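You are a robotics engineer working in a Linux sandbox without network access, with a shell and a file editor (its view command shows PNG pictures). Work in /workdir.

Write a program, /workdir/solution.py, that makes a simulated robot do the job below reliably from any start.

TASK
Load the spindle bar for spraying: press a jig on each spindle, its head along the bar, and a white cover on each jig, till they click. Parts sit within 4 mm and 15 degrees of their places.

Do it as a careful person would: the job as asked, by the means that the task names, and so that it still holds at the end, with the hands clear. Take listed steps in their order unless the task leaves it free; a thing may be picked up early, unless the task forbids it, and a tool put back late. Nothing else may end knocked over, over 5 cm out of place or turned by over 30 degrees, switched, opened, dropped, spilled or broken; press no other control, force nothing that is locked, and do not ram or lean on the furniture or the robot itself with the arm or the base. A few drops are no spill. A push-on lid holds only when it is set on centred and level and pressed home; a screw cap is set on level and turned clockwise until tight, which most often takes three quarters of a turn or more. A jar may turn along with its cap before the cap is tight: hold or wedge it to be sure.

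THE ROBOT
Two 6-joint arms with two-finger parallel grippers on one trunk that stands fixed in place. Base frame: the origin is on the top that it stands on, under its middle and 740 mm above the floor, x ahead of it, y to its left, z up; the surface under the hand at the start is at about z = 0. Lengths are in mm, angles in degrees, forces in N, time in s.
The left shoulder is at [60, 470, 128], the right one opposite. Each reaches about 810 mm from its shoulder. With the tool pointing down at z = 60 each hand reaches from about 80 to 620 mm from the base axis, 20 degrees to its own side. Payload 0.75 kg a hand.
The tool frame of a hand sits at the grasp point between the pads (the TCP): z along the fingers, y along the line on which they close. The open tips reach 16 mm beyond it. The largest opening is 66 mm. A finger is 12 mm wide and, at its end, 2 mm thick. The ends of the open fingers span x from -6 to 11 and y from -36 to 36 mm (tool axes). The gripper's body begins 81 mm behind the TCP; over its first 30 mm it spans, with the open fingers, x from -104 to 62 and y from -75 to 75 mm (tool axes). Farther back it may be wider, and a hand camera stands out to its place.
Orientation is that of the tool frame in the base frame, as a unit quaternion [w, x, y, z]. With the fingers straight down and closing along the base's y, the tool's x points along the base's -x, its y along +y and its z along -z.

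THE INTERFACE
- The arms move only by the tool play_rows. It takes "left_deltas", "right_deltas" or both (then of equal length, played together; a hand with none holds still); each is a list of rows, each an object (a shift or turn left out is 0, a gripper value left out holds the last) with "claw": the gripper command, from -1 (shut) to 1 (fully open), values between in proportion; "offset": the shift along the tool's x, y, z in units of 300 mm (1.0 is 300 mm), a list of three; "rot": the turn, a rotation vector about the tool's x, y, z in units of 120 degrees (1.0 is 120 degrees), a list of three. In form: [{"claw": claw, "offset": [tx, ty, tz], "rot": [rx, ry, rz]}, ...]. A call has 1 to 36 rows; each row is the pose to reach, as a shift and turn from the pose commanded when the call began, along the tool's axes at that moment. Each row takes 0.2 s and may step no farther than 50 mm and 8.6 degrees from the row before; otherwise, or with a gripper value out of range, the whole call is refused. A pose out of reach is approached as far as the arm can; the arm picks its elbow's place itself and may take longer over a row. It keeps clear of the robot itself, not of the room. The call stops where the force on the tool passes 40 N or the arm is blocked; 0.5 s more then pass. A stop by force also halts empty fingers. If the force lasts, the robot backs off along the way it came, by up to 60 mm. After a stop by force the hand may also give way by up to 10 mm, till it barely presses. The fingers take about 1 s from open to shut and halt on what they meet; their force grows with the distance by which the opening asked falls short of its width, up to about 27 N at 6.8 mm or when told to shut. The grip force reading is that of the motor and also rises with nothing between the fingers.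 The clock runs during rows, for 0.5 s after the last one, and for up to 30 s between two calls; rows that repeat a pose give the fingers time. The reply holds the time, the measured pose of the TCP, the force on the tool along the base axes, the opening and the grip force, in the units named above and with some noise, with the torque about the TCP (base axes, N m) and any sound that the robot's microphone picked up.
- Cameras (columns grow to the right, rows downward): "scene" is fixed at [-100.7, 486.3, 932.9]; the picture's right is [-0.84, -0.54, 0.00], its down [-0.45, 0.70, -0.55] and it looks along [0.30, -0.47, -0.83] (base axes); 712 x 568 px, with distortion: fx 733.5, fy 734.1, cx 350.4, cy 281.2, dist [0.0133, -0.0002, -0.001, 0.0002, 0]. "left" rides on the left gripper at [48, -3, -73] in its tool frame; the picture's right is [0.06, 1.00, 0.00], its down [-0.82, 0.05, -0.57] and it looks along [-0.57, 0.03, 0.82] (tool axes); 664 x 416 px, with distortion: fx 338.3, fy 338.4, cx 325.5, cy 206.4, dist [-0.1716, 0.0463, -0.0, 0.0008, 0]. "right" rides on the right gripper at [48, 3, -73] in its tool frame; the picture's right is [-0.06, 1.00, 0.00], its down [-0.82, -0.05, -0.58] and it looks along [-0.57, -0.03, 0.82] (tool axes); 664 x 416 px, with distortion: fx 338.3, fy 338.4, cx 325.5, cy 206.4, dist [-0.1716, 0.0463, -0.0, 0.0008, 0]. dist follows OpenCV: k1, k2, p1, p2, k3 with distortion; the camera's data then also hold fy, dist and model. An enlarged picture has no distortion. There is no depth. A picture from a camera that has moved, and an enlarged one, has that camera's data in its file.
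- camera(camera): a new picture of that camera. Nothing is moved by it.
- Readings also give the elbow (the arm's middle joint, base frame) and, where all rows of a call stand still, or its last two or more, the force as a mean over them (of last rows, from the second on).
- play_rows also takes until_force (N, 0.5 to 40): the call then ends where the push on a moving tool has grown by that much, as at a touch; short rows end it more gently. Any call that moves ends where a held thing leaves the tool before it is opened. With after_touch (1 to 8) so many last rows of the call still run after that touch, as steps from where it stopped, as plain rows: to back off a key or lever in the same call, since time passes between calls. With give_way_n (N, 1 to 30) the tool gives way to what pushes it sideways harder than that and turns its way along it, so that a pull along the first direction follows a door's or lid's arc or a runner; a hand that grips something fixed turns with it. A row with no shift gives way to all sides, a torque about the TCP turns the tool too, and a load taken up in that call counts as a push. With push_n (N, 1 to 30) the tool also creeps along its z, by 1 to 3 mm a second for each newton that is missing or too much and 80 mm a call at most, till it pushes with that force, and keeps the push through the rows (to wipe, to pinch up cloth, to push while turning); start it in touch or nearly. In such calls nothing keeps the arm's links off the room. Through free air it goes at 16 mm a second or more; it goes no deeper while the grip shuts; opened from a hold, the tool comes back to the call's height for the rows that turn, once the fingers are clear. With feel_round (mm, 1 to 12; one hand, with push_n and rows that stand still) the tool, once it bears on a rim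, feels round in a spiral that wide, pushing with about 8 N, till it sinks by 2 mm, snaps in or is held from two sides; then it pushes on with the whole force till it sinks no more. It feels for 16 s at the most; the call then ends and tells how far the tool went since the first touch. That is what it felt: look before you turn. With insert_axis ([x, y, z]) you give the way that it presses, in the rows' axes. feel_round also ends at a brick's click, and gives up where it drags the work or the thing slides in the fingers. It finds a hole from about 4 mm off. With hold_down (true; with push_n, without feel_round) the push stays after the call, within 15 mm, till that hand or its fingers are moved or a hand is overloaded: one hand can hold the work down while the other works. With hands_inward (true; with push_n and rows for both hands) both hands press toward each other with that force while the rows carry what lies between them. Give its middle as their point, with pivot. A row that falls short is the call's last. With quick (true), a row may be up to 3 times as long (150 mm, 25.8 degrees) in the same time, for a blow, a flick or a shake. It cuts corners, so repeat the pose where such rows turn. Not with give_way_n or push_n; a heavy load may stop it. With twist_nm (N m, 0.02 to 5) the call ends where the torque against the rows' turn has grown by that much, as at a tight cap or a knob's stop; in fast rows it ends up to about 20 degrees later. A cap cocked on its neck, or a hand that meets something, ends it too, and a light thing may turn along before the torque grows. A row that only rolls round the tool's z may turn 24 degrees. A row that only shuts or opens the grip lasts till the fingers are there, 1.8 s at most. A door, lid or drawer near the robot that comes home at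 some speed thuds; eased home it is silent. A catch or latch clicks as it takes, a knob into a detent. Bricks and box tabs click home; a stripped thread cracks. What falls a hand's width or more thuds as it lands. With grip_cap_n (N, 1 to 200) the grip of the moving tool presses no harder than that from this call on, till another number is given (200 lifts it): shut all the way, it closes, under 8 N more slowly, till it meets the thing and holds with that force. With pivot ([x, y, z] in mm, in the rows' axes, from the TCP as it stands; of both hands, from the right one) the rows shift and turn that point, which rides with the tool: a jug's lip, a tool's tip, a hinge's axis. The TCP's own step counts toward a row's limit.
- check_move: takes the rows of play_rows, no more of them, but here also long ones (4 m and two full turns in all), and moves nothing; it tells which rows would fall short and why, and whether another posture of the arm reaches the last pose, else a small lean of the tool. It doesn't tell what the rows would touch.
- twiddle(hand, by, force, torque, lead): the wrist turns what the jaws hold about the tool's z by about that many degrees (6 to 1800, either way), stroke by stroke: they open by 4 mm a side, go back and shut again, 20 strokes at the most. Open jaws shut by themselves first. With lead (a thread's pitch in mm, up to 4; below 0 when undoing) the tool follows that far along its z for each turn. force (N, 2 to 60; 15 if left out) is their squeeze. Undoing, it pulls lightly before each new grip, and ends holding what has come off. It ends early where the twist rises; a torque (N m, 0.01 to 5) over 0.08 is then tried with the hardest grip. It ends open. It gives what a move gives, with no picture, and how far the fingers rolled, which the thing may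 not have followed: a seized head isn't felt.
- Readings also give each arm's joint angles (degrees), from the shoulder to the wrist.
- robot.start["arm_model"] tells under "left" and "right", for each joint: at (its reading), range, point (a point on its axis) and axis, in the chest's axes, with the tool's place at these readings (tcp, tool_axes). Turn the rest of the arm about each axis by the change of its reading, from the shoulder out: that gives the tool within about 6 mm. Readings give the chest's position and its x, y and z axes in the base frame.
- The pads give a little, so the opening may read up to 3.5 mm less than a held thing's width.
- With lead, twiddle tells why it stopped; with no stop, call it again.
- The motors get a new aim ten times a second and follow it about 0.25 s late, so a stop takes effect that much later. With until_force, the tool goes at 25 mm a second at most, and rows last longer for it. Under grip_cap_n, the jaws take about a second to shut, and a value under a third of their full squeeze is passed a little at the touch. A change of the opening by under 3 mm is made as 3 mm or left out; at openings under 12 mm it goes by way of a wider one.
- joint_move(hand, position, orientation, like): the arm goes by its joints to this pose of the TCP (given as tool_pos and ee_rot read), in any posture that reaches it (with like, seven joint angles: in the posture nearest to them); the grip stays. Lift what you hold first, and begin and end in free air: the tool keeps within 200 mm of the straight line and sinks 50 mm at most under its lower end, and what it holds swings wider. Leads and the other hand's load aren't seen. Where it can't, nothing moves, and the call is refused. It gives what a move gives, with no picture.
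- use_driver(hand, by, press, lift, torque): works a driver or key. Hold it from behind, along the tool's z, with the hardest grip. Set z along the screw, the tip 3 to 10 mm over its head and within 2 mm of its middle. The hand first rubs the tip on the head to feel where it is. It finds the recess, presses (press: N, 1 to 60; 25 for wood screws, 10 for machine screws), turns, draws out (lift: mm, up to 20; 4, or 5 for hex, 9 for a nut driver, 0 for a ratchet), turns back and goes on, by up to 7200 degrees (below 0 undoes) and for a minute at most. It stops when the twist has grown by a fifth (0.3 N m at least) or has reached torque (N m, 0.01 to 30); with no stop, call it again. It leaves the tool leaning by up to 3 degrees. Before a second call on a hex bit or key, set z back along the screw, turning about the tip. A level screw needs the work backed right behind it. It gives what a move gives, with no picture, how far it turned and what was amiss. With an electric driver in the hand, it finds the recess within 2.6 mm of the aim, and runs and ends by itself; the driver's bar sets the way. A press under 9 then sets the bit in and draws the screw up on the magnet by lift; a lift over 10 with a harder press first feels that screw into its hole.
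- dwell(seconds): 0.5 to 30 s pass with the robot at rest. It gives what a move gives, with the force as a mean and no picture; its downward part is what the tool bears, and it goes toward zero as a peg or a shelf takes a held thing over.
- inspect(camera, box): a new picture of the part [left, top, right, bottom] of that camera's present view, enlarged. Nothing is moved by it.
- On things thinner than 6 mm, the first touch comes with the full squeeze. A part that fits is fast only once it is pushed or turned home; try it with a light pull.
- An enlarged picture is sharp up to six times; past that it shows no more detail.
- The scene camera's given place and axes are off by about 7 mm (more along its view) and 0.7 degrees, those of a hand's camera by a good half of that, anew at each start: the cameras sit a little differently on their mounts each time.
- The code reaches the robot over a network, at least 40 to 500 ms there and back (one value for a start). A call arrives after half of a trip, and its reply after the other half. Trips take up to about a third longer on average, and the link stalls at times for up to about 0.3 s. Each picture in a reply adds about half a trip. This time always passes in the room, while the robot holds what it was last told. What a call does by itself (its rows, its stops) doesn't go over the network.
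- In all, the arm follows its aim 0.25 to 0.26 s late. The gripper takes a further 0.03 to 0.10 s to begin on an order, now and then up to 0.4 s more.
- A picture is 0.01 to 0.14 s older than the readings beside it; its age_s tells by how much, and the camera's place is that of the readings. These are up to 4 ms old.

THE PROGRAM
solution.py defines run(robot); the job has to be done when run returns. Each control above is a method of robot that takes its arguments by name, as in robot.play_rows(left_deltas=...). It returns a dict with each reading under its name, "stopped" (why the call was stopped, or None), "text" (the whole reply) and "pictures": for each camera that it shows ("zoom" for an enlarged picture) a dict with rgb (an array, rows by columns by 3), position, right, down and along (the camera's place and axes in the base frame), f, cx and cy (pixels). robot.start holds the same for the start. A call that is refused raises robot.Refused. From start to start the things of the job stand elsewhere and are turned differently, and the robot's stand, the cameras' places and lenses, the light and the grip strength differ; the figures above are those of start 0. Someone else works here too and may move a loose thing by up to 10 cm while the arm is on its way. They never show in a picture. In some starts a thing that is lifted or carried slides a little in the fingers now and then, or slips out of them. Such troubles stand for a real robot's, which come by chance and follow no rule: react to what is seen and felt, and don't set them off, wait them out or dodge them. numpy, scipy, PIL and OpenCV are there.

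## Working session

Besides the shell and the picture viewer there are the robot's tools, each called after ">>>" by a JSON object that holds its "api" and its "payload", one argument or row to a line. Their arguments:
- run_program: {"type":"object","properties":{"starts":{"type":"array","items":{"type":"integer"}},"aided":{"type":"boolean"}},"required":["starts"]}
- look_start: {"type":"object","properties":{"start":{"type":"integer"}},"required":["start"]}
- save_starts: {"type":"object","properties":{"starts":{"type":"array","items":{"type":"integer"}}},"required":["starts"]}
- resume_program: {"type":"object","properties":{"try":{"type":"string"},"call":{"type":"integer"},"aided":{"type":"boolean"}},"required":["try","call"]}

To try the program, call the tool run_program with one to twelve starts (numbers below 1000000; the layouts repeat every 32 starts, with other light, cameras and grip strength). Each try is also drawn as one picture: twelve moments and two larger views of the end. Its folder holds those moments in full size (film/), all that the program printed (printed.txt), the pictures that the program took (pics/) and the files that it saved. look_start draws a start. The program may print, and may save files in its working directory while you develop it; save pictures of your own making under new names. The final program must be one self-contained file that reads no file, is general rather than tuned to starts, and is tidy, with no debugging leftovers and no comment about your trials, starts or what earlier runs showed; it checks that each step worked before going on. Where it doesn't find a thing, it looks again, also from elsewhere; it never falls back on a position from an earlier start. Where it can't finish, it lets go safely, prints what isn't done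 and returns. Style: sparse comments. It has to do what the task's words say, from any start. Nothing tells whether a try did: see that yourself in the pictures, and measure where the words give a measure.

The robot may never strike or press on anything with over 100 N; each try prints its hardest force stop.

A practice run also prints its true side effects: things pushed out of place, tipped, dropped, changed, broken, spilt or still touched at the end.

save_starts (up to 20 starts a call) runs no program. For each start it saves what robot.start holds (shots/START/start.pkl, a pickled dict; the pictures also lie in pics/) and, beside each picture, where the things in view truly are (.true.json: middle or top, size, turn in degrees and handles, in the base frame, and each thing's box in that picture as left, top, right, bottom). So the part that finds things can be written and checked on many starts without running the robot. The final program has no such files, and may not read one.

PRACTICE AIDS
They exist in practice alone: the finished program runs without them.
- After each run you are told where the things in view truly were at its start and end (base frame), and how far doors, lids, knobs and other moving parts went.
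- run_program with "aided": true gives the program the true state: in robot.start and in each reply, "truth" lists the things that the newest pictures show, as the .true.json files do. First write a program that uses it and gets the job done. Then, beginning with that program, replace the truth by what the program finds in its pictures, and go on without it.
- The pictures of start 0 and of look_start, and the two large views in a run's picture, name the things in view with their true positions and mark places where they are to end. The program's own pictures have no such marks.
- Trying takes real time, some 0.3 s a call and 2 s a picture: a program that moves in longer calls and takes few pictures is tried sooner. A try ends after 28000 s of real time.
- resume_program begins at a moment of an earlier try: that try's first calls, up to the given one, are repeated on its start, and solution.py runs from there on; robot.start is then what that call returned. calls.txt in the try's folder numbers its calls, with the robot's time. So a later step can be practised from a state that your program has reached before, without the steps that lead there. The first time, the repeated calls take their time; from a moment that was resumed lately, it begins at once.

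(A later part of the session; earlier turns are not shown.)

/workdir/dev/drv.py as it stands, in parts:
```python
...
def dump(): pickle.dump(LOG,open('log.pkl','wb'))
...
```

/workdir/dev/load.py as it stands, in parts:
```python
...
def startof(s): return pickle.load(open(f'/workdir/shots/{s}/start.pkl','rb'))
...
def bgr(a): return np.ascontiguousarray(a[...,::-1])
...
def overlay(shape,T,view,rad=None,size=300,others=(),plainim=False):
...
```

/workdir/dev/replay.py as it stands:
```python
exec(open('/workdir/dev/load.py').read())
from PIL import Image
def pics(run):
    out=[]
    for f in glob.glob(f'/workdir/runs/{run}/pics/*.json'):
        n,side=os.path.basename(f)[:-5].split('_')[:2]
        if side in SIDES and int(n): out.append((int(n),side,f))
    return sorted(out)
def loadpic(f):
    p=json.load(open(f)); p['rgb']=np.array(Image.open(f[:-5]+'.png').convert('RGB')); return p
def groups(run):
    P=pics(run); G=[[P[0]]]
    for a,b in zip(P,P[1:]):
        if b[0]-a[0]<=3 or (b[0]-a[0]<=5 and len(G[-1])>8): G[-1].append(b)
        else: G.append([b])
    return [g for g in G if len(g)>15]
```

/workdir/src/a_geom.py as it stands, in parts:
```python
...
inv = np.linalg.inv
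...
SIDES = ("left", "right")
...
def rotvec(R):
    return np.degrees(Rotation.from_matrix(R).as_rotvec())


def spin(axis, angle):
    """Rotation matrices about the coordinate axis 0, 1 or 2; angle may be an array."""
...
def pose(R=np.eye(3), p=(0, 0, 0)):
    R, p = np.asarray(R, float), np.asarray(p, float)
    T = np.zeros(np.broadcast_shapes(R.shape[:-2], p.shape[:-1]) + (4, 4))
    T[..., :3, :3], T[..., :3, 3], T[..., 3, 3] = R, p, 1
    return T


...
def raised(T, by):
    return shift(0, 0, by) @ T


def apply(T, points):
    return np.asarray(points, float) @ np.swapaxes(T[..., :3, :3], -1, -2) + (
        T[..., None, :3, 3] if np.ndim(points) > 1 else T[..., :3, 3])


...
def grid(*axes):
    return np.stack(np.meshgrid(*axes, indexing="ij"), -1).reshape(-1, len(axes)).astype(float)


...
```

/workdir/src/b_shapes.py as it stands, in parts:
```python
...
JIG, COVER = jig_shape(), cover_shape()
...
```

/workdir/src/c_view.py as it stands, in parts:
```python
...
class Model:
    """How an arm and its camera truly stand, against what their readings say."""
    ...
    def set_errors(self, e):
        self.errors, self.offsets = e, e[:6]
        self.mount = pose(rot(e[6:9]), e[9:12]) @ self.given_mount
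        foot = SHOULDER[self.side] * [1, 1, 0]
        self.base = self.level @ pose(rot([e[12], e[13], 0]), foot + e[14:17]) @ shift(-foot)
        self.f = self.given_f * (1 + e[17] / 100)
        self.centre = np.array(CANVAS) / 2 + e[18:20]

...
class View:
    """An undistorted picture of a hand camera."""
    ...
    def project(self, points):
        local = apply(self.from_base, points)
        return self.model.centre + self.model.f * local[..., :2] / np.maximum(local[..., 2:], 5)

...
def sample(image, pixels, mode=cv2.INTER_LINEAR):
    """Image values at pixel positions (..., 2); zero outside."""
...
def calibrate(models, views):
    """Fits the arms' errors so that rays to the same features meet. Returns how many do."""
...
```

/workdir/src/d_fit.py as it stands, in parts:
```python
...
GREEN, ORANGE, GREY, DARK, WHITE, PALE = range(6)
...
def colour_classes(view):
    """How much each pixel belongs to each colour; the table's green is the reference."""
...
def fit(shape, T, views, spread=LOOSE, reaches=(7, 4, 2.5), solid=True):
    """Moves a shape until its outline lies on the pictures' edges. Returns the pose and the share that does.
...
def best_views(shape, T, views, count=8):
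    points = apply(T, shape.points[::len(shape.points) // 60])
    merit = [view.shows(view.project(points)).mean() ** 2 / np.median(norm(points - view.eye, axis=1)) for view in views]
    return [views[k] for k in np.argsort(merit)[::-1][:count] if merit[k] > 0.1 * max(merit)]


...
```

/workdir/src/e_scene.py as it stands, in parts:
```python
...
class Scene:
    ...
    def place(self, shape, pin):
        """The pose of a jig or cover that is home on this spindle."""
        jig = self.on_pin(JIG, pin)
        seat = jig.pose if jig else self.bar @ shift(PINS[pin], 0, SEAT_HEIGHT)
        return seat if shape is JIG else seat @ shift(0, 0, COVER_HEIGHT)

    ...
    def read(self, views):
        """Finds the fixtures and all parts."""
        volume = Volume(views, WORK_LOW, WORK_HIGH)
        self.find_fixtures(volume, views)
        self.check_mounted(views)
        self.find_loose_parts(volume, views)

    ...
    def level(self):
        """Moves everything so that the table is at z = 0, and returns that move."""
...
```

View /workdir/v/a.jpg

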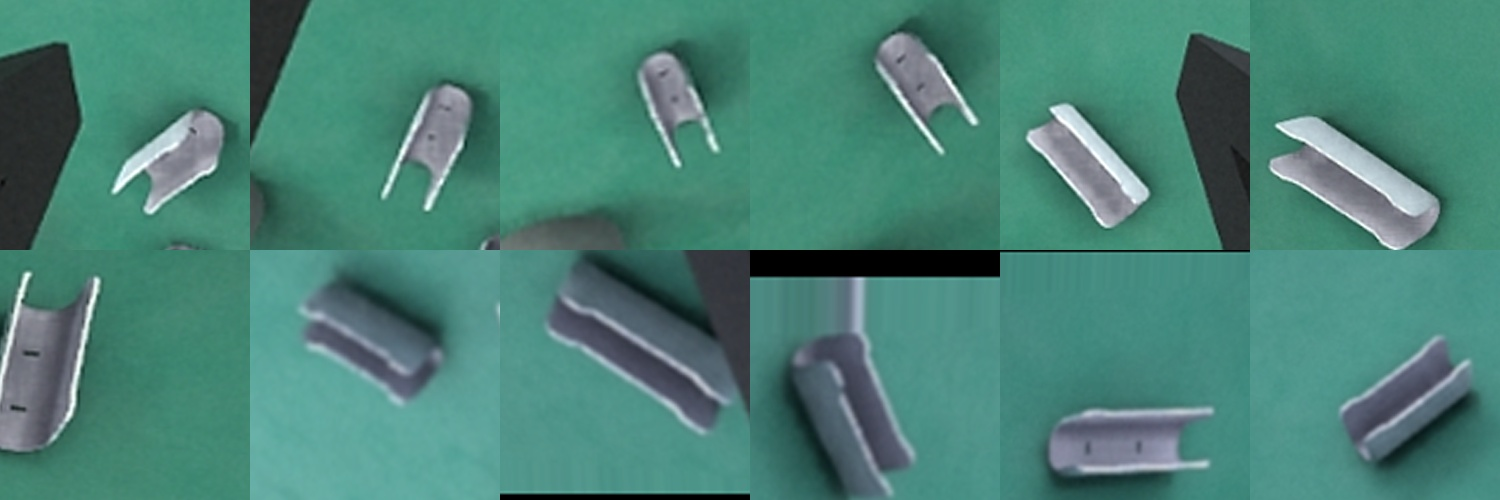

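```bash
cd /workdir && cat > /tmp/r3.py <<'EOF'
exec(open('/workdir/dev/replay.py').read())
V,views,bar,rack,tray,leaf=pickle.load(open('/tmp/r1.pkl','rb'))
res=[]
for yaw in range(0,180,15):
    for roll in (0,90,180,270):
        T=pose(spin(2,yaw)@spin(0,roll),(142,64,13)); near=best_views(COVER,T,views,10)
        F,s=fit(COVER,T,near); res.append((s,yaw,roll,F))
for s,yaw,roll,F in sorted(res,key=lambda r:-r[0])[:5]: print(round(s,2),yaw,roll,F[:3,3],F[:3,2])
F=max(res,key=lambda r:r[0])[3]
ims=[overlay(COVER,F,v,rad=60,size=250) for v in best_views(COVER,F,views,6)]
models={v.model.side:v.model for v in views}
P=pics('018_start2'); last=groups('018_start2')[4][-4][0]
L=[p for p in P if p[0]<=last+3][-26:]
v2=[View(loadpic(f),models[s],66.) for n,s,f in L]
ims+=[overlay(COVER,F,v,rad=60,size=250) for v in best_views(COVER,F,v2,6)]
cv2.imwrite('/workdir/v/a.jpg',np.vstack([np.hstack(ims[k:k+6]) for k in range(0,len(ims),6)]))
EOF
OMP_NUM_THREADS=1 python /tmp/r3.py
```

```text
0.29 75 180 [149.73  63.59  16.53] [ 0.07 -0.03 -1.  ]
0.29 60 180 [149.76  63.71  16.56] [ 0.07 -0.02 -1.  ]
0.28 45 180 [149.56  63.17  14.59] [-0.04  0.02 -1.  ]
0.27 30 180 [148.33  61.92  15.05] [-0.07  0.01 -1.  ]
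0.25 75 0 [149.24  62.65  19.99] [ 0.   -0.06  1.  ]
```

View /workdir/v/a.jpg

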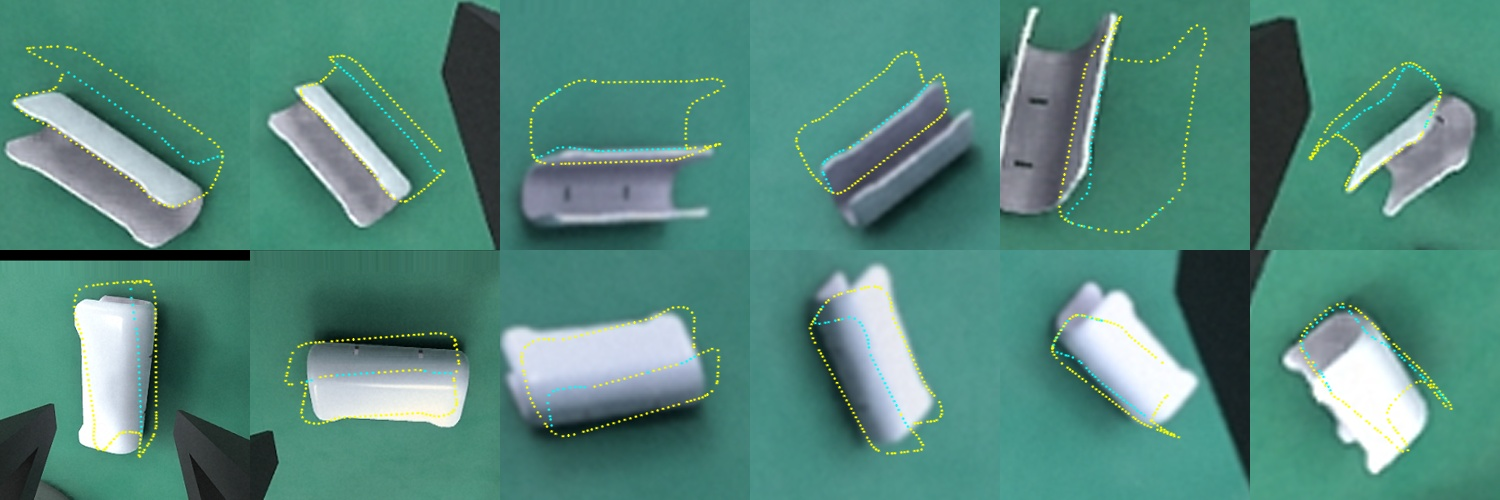

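```bash
cd /workdir && grep -h -A2 'target' runs/018_start*/log.txt | grep -v '^--' | sed 's/\[[0-9]*\] target/target/' | paste - - - | awk '{$1=$1};1' | cut -c1-190; python - <<'EOF'
exec(open('/workdir/dev/replay.py').read())
P=pics('018_start2'); print([(k,n,s[0]) for k,(n,s,f) in enumerate(P)][26:50])
ims=[bgr(loadpic(P[k][2])['rgb']) for k in (26+3,26+4,26+9,26+10,26+15,26+16)]
cv2.imwrite('/workdir/v/a.jpg',np.vstack([np.hstack(ims[k:k+2]) for k in range(0,6,2)]))
EOF
```

```text
target [ 0.1 -0.2 0.1] 0.61 above [ 0.5 0.2 36.8 0. -0. -0.1] F [0.2 0.8 1.6] in [ 0.1 -0. 21.5 0.1 -0.1 -0.1] F [-0.3 0.4 1.7]
target [-0. 0.2 -0. ] 0.93 above [ 1.3 -0.6 35.5 0. 0. 0. ] F [ 3.3 -6.3 -2.5] in [ 0.3 0.4 21.3 0.1 0.2 -0. ] F [ 1. -0.1 2.2]
target [-0.1 0.2 -0. ] 0.95 above [ 0. -0. 36.3 0.1 -0. -0. ] F [ 4.3 -11.7 -2. ] in [-0.9 -1.3 23.9 -0. 0.4 0.4] F [-5. 11.3 0.7]
target [-0.1 0.2 -0. ] 0.87 above [ 0.9 0.4 37.4 0.2 0.1 -0.2] F [-0.3 -0.2 1.9] in [ 0.3 0.1 20.7 0.3 0.1 -0.1] F [0.7 0.2 2.6]
target [-0.1 0.2 -0. ] 0.92 above [-0.6 0.5 37.1 0.2 -0.1 -0.2] F [ 2.9 -4.4 -2.2] in [ 0.8 0. 21. 0. -0.1 0.1] F [ 0.3 -0.5 1.4]
target [-0.1 0. 0. ] 0.92 above [-0.2 0. 36.7 0.1 0.2 0.1] F [-3.4 3.2 -0.1] in [-0.8 -0.8 20.3 0.2 -0.3 -0. ] F [-2.8 1.2 2.8]
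target [-0.3 0.1 0. ] 0.89 above [-0.5 0.2 36.5 0. -0.1 -0.2] F [ 1.2 -4.1 -2.3] in [-0.4 0.2 20.4 0. -0.2 -0. ] F [-0.1 -0.6 1.5]
target [ 0. -0. -0.] 0.0 above [ 0.6 0.3 37. -0.1 -0.1 -0. ] F [ 2.5 -5. -2.1] in [ 0. 0.5 20.5 0.1 -0. 0.1] F [ 0. -1. 2.5]
target [0. 0. 0.] 0.0 above [ 0.4 -0.8 36.7 0.5 0.4 0.3] F [ 1. -3.4 -2.4] in [-1.7 0.6 28.8 -0.8 -0.4 -0.6] F [-3. 1.6 7.8]
target [0. 0. 0.] 0.0 above [-0.5 -0.5 37. -0.2 0. -0.2] F [-0.2 2.2 1.6] in [ 0.3 1.2 19.5 0. 0.1 -0. ] F [-3.1 4.2 1.5]
target [ 0.5 -0.4 0.1] 0.73 above [ 0.3 0.3 36.2 -0.4 0.2 -0.2] F [ 1.6 3.7 -2.6] in [-2. 1.4 28. 0.8 -0.2 0.5] F [-6. -5.1 11.7]
target [ 0.3 -0.5 0.2] 0.76 above [-0.1 -0.1 36.5 0. -0. 0.2] F [ 1.8 3.9 -2.3] in [-1.1 0. 21.1 0.1 -0. -0. ] F [-1.5 -0.3 2.9]
target [0. 0. 0.] 0.0 above [-0.5 0.4 37.4 -0.1 0.2 0.1] F [ 0.2 -0.2 1.8] in [-2.2 -2.2 31.7 -1.6 0.3 -0.2] F [-3.3 2. 12.7]
target [0. 0. 0.] 0.0 above [-0. -1. 36.9 0.1 0.1 -0.1] F [ 0.3 -1.5 2.2] in [ 0.7 -3.2 31.5 -1.8 0.3 0.4] F [-3.7 3.8 14.6]
target [0. 0. 0.] 0.0 above [-0.3 -0.2 37.7 -0.1 0. -0. ] F [-1.1 0.8 1.6] in [ 0.7 -2.7 32. -1.6 0.1 0.3] F [-3.5 3.2 15.1]
target [0. 0. 0.] 0.0 above [-0.4 0.1 37.3 -0.2 0. -0.1] F [-0.4 -1. 1.6] in [ 1. 0. 20.7 0.2 -0.1 0.3] F [-1.7 2.2 1.9]
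target [-0. 0. 0.] 0.0 above [ 0.5 -0.5 37. -0.1 -0.2 0.1] F [ 0.5 -0.2 2. ] in [-0.9 0.1 21.3 0.1 -0.1 -0.2] F [-0.1 0.3 0.4]
target [0.4 0. 0. ] 0.94 above [-0.6 -1.1 36.2 0.2 0.2 0.4] F [-2.4 -4.3 -0.2] in [ 0.7 -0.4 21.9 -0.1 0.1 -0. ] F [1.8 0.4 2.7]
target [-0.5 -0. 0.1] 0.87 above [-0.8 -0.1 37. 0.1 -0.1 -0.2] F [ 2.1 4.6 -2.6] in [-0.6 -0.3 21.7 0.1 0. -0.3] F [-0.3 0.4 2.2]
target [0.5 0.1 0. ] 0.91 above [ 0.5 0. 36.4 0.1 -0. 0.2] F [ 0.9 -2.7 -2.9] in [-0.4 0.1 17.5 0.1 -0.3 0.1] F [ 0.3 -0.9 0.6]
target [0.6 0.1 0. ] 0.76 above [ 0.2 0.3 36.1 0.1 0.1 0.2] F [0. 0.3 3.2] in [ 0.4 -0.2 21.1 0. 0.1 -0. ] F [-0.8 -0.7 2.2]
target [0. 0. 0.] 0.0 above [ 0.7 0.5 36.5 0. -0.4 -0.1] F [-0.1 1.9 0.1] in [-0.6 0.5 22. -0.1 0. -0.3] F [ 0.3 -1. 2. ]
target [-0. 0. 0.] 0.0 above [-0.6 -0. 37.1 0. 0.1 -0.1] F [ 0.8 2.3 -3.6] in [ 1.5 -1.4 29.2 -0.9 0.7 0.8] F [-6. -5.4 13.4]
target [-0.3 -0. 0.1] 0.92 above [ 0.3 -0.2 36.5 0.2 -0.3 0. ] F [ 1.3 4.5 -3.4] in [-0.8 -0.1 21. 0. 0.2 -0.1] F [0.3 1.2 2.2]
target [-0.1 -0.1 0.1] 0.45 above [ 0.3 0.4 36.7 0. -0.1 0.2] F [ 0.6 -1.5 0.9] in [ 0.7 0.6 21.1 -0. 0.1 0.2] F [-0.5 0.8 2.5]
target [-0. 0. 0.] 0.0 above [ 0.6 -0.1 36.6 0.1 0.1 0. ] F [ 1. 0.2 -3.8] in [ 0.5 1. 21.1 0. 0.2 0.1] F [-0.7 -0.8 1.7]
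target [ 0. -0.2 0.1] 0.92 above [-0.7 0.8 36.9 -0.1 -0.1 -0.4] F [-0.5 0.4 1.6] in [ 0. -0.1 20. -0. -0.3 0. ] F [ 0.1 -0.8 1.8]
target [-0. -0. -0.] 0.0 above [ 0.1 -0.4 37. -0.1 0.2 0.3] F [ 2.9 -4.8 -2.8] in [ 0.8 0. 20.8 -0.1 -0. 0.1] F [ 0.4 -0.8 1.4]
target [0. 0. 0.] 0.0 above [-0.3 -0.5 36.5 0.2 0.3 0.2] F [-1.3 2.5 1.2] in [ 1.1 0.3 21.6 0.1 -0.2 0.1] F [ 0.2 -1.2 1.6]
target [0. 0. 0.] 0.0 above [ 0.7 0.1 36.5 0.2 -0. 0. ] F [ 1. -0.6 2.4] in [-0.2 0.7 20.4 0.2 0. -0.1] F [ 0.4 -0.5 2.4]
target [0. 0. 0.] 0.0 above [-1.9 0.8 33.5 0.4 0.3 -0.2] F [-1.8 -4.6 0.9] in [-0.2 0.4 20.9 0. -0.3 -0.1] F [-1.6 -3.1 1.2]
[(26, 84, 'l'), (27, 86, 'l'), (28, 97, 'l'), (29, 100, 'l'), (30, 102, 'l'), (31, 122, 'l'), (32, 126, 'l'), (33, 131, 'l'), (34, 143, 'l'), (35, 146, 'l'), (36, 149, 'l'), (37, 166, 'l'), (38, 170, 'l'), (39, 172, 'l'), (40, 182, 'l'), (41, 185, 'l'), (42, 187, 'l'), (43, 196, 'l'), (44, 217, 'l'), (45, 220, 'l'), (46, 222, 'l'), (47, 229, 'l'), (48, 234, 'l'), (49, 248, 'l')]
```

View /workdir/v/a.jpg

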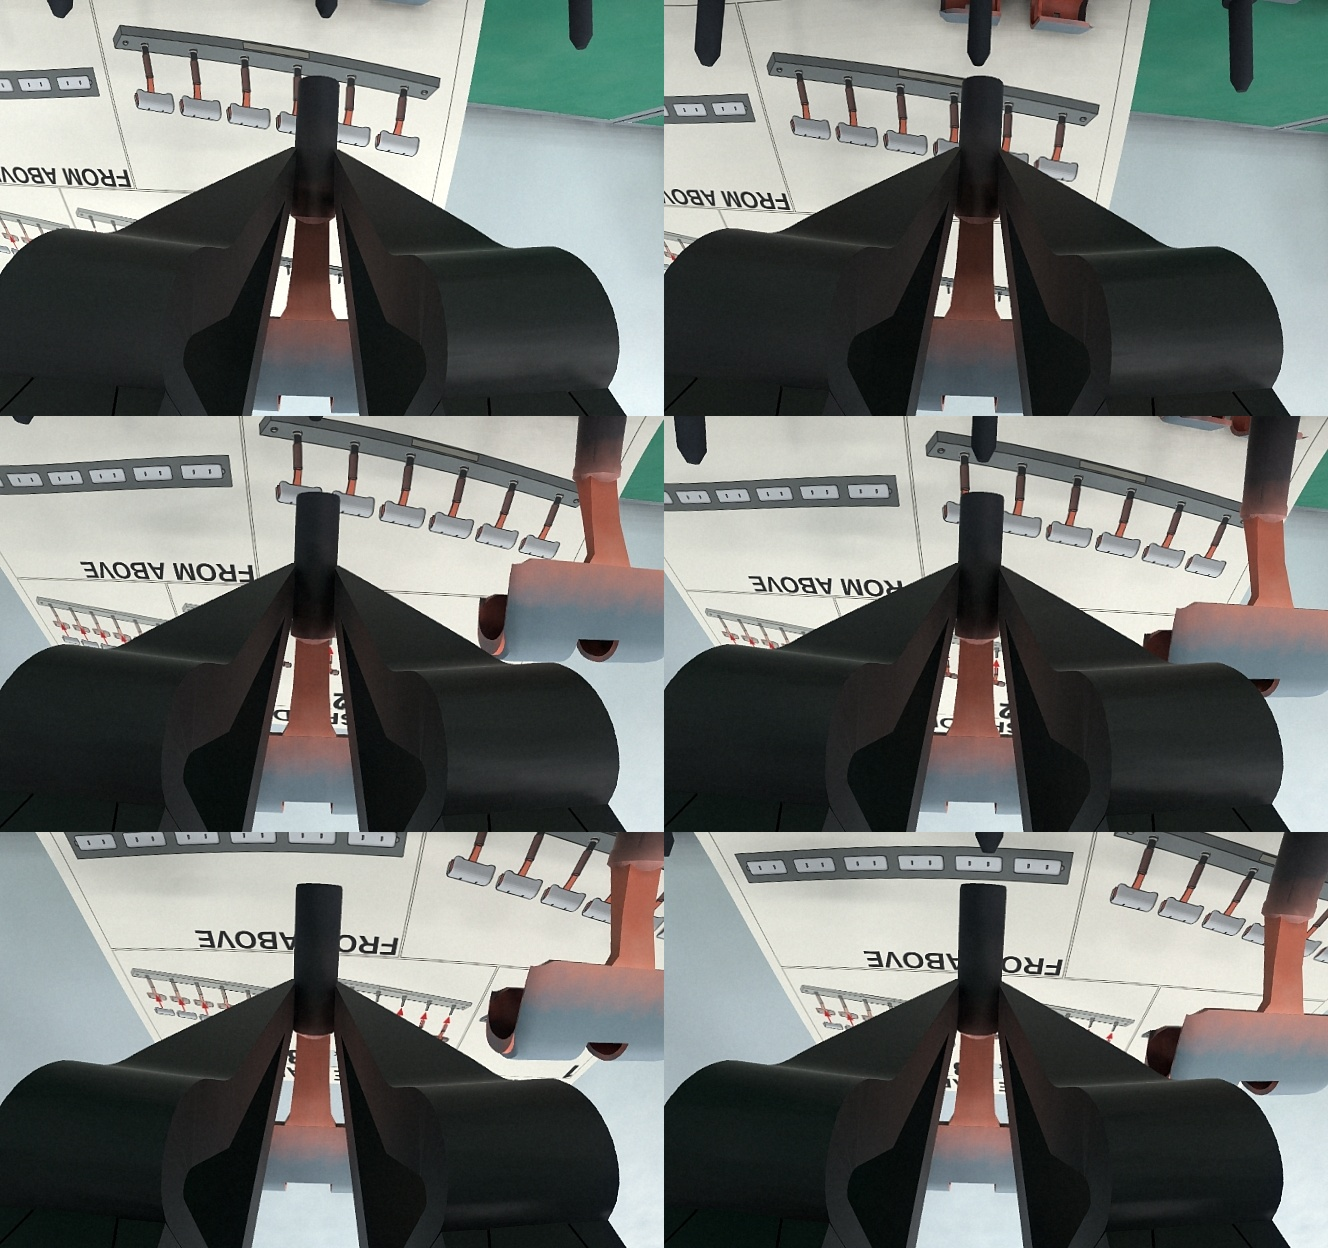

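```bash
cd /workdir && cat >> dev/replay.py <<'EOF'
def surveys(run):
    P=pics(run); out=[]; k=1
    while k<len(P):
        if P[k][1]=='right' and P[k-1][1]=='left' and k>=11 and all(p[1]=='left' for p in P[k-11:k]) and all(p[1]=='right' for p in P[k:k+11]) and P[k+10][0]-P[k-11][0]<75:
            out.append([p for p in P[max(0,k-13):k] if p[1]=='left']+[p for p in P[k:k+13] if p[1]=='right']); k+=12
        k+=1
    return out
def replay(run):
    s=int(run.split('start')[1]); start=startof(s) if os.path.exists(f'/workdir/shots/{s}') else None
    if start is None:
        start=dict(startof(s%32)); start['pictures']={x:loadpic(f'/workdir/runs/{run}/pics/000_{x}.json') for x in SIDES}
    models={x:Model(x,start) for x in SIDES}; S=surveys(run)
    mk=lambda L:[View(loadpic(f),models[x],66.) for n,x,f in L]
    f=f'/tmp/rep_{run}.pkl'; sc=Scene()
    if not os.path.exists(f):
        v0=mk(S[0]); calibrate(list(models.values()),v0); sc.read(v0); level=sc.level()
        pickle.dump((level,[m.errors for m in models.values()],(sc.bar,sc.rack,sc.tray,sc.leaflet)),open(f,'wb'))
    level,errors,(sc.bar,sc.rack,sc.tray,sc.leaflet)=pickle.load(open(f,'rb')); sc.parts=[]
    for m,e in zip(models.values(),errors): m.level=level; m.set_errors(e)
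    return sc,S,mk
log=lambda *a:None
diff=lambda A,B:np.r_[(inv(A)@B)[:3,3],rotvec((inv(A)@B)[:3,:3])]
EOF
cat > /tmp/r4.py <<'EOF'
exec(open('/workdir/dev/replay.py').read())
for run in sys.argv[1:]:
    sc,S,mk=replay(run)
    for L in S[1:]:
        views=mk(L); out=[]
        for pin in range(6):
            T=sc.place(JIG,pin); near=best_views(JIG,T,views,10)
            js=max(fit(JIG,T@t,near,(4,4,15,3,3,6))[1] for t in JIG.twins)
            T=sc.place(COVER,pin); near=best_views(COVER,T,views,10)
            F,cs=max((fit(COVER,raised(T,h),near) for h in (0,12,24)),key=lambda f:f[1])
            pts=apply(F,grid([-25,-12,0,12,25],[0],[5])); w=np.mean([sample(colour_classes(v)[...,ORANGE],v.project(apply(T,grid([-25,-12,0,12,25],[0],[-6,0])))).mean() for v in near])
            out.append(f'j{js:.2f} c{cs:.2f} z{F[2,3]-T[2,3]:.0f} o{w:.2f}')
        print(run,' | '.join(out),flush=True)
EOF
export OMP_NUM_THREADS=1; (python /tmp/r4.py 018_start0 018_start2 > /tmp/o1 2>&1 &) ; python /tmp/r4.py 018_start3 018_start7 > /tmp/o2 2>&1; sleep 25; cat /tmp/o1 /tmp/o2
```

```text
018_start0 j0.61 c0.42 z-4 o0.15 | j0.15 c0.15 z26 o0.00 | j0.16 c0.20 z28 o0.00 | j0.20 c0.19 z-3 o0.00 | j0.19 c0.20 z5 o0.00 | j0.19 c0.19 z26 o0.00
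018_start0 j0.40 c0.63 z-1 o0.01 | j0.39 c0.63 z-0 o0.01 | j0.38 c0.63 z-1 o0.03 | j0.40 c0.62 z-1 o0.03 | j0.39 c0.68 z-1 o0.04 | j0.47 c0.73 z-1 o0.00
018_start2 j0.13 c0.13 z22 o0.00 | j0.15 c0.14 z-4 o0.00 | j0.68 c0.47 z-4 o0.13 | j0.68 c0.43 z-5 o0.10 | j0.23 c0.26 z3 o0.05 | j0.23 c0.23 z-4 o0.01
018_start2 j0.39 c0.63 z0 o0.04 | j0.38 c0.67 z-0 o0.00 | j0.64 c0.49 z-5 o0.14 | j0.68 c0.49 z-4 o0.17 | j0.66 c0.46 z-5 o0.19 | j0.66 c0.48 z-5 o0.13
018_start2 j0.36 c0.62 z-0 o0.06 | j0.37 c0.61 z-0 o0.01 | j0.61 c0.46 z-5 o0.08 | j0.64 c0.53 z-4 o0.14 | j0.62 c0.47 z-6 o0.18 | j0.65 c0.47 z-7 o0.18
018_start2 j0.38 c0.68 z1 o0.03 | j0.37 c0.61 z-0 o0.00 | j0.66 c0.48 z-4 o0.11 | j0.42 c0.67 z-1 o0.03 | j0.43 c0.70 z-1 o0.03 | j0.45 c0.73 z-1 o0.00
018_start2 j0.39 c0.62 z0 o0.05 | j0.38 c0.64 z-0 o0.02 | j0.37 c0.65 z-0 o0.00 | j0.40 c0.65 z-1 o0.01 | j0.41 c0.66 z-1 o0.04 | j0.42 c0.68 z-1 o0.00
018_start3 j0.19 c0.19 z25 o0.00 | j0.18 c0.16 z28 o0.01 | j0.69 c0.51 z-5 o0.13 | j0.71 c0.47 z-6 o0.16 | j0.20 c0.18 z11 o0.05 | j0.63 c0.39 z-4 o0.21
018_start3 j0.46 c0.68 z-1 o0.03 | j0.46 c0.74 z-1 o0.01 | j0.48 c0.69 z-1 o0.00 | j0.66 c0.44 z-6 o0.16 | j0.43 c0.80 z-1 o0.02 | j0.42 c0.77 z-1 o0.05
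018_start3 j0.42 c0.67 z-1 o0.01 | j0.39 c0.69 z-1 o0.01 | j0.41 c0.65 z-1 o0.00 | j0.41 c0.66 z-1 o0.02 | j0.40 c0.70 z-1 o0.02 | j0.46 c0.70 z-1 o0.06
018_start7 j0.22 c0.18 z1 o0.00 | j0.59 c0.44 z-4 o0.15 | j0.23 c0.24 z-0 o0.01 | j0.23 c0.26 z-5 o0.02 | j0.19 c0.18 z10 o0.03 | j0.16 c0.14 z27 o0.00
018_start7 j0.40 c0.56 z0 o0.02 | j0.37 c0.59 z0 o0.01 | j0.38 c0.56 z0 o0.00 | j0.33 c0.53 z0 o0.01 | j0.36 c0.59 z-0 o0.02 | j0.38 c0.67 z-0 o0.02
```

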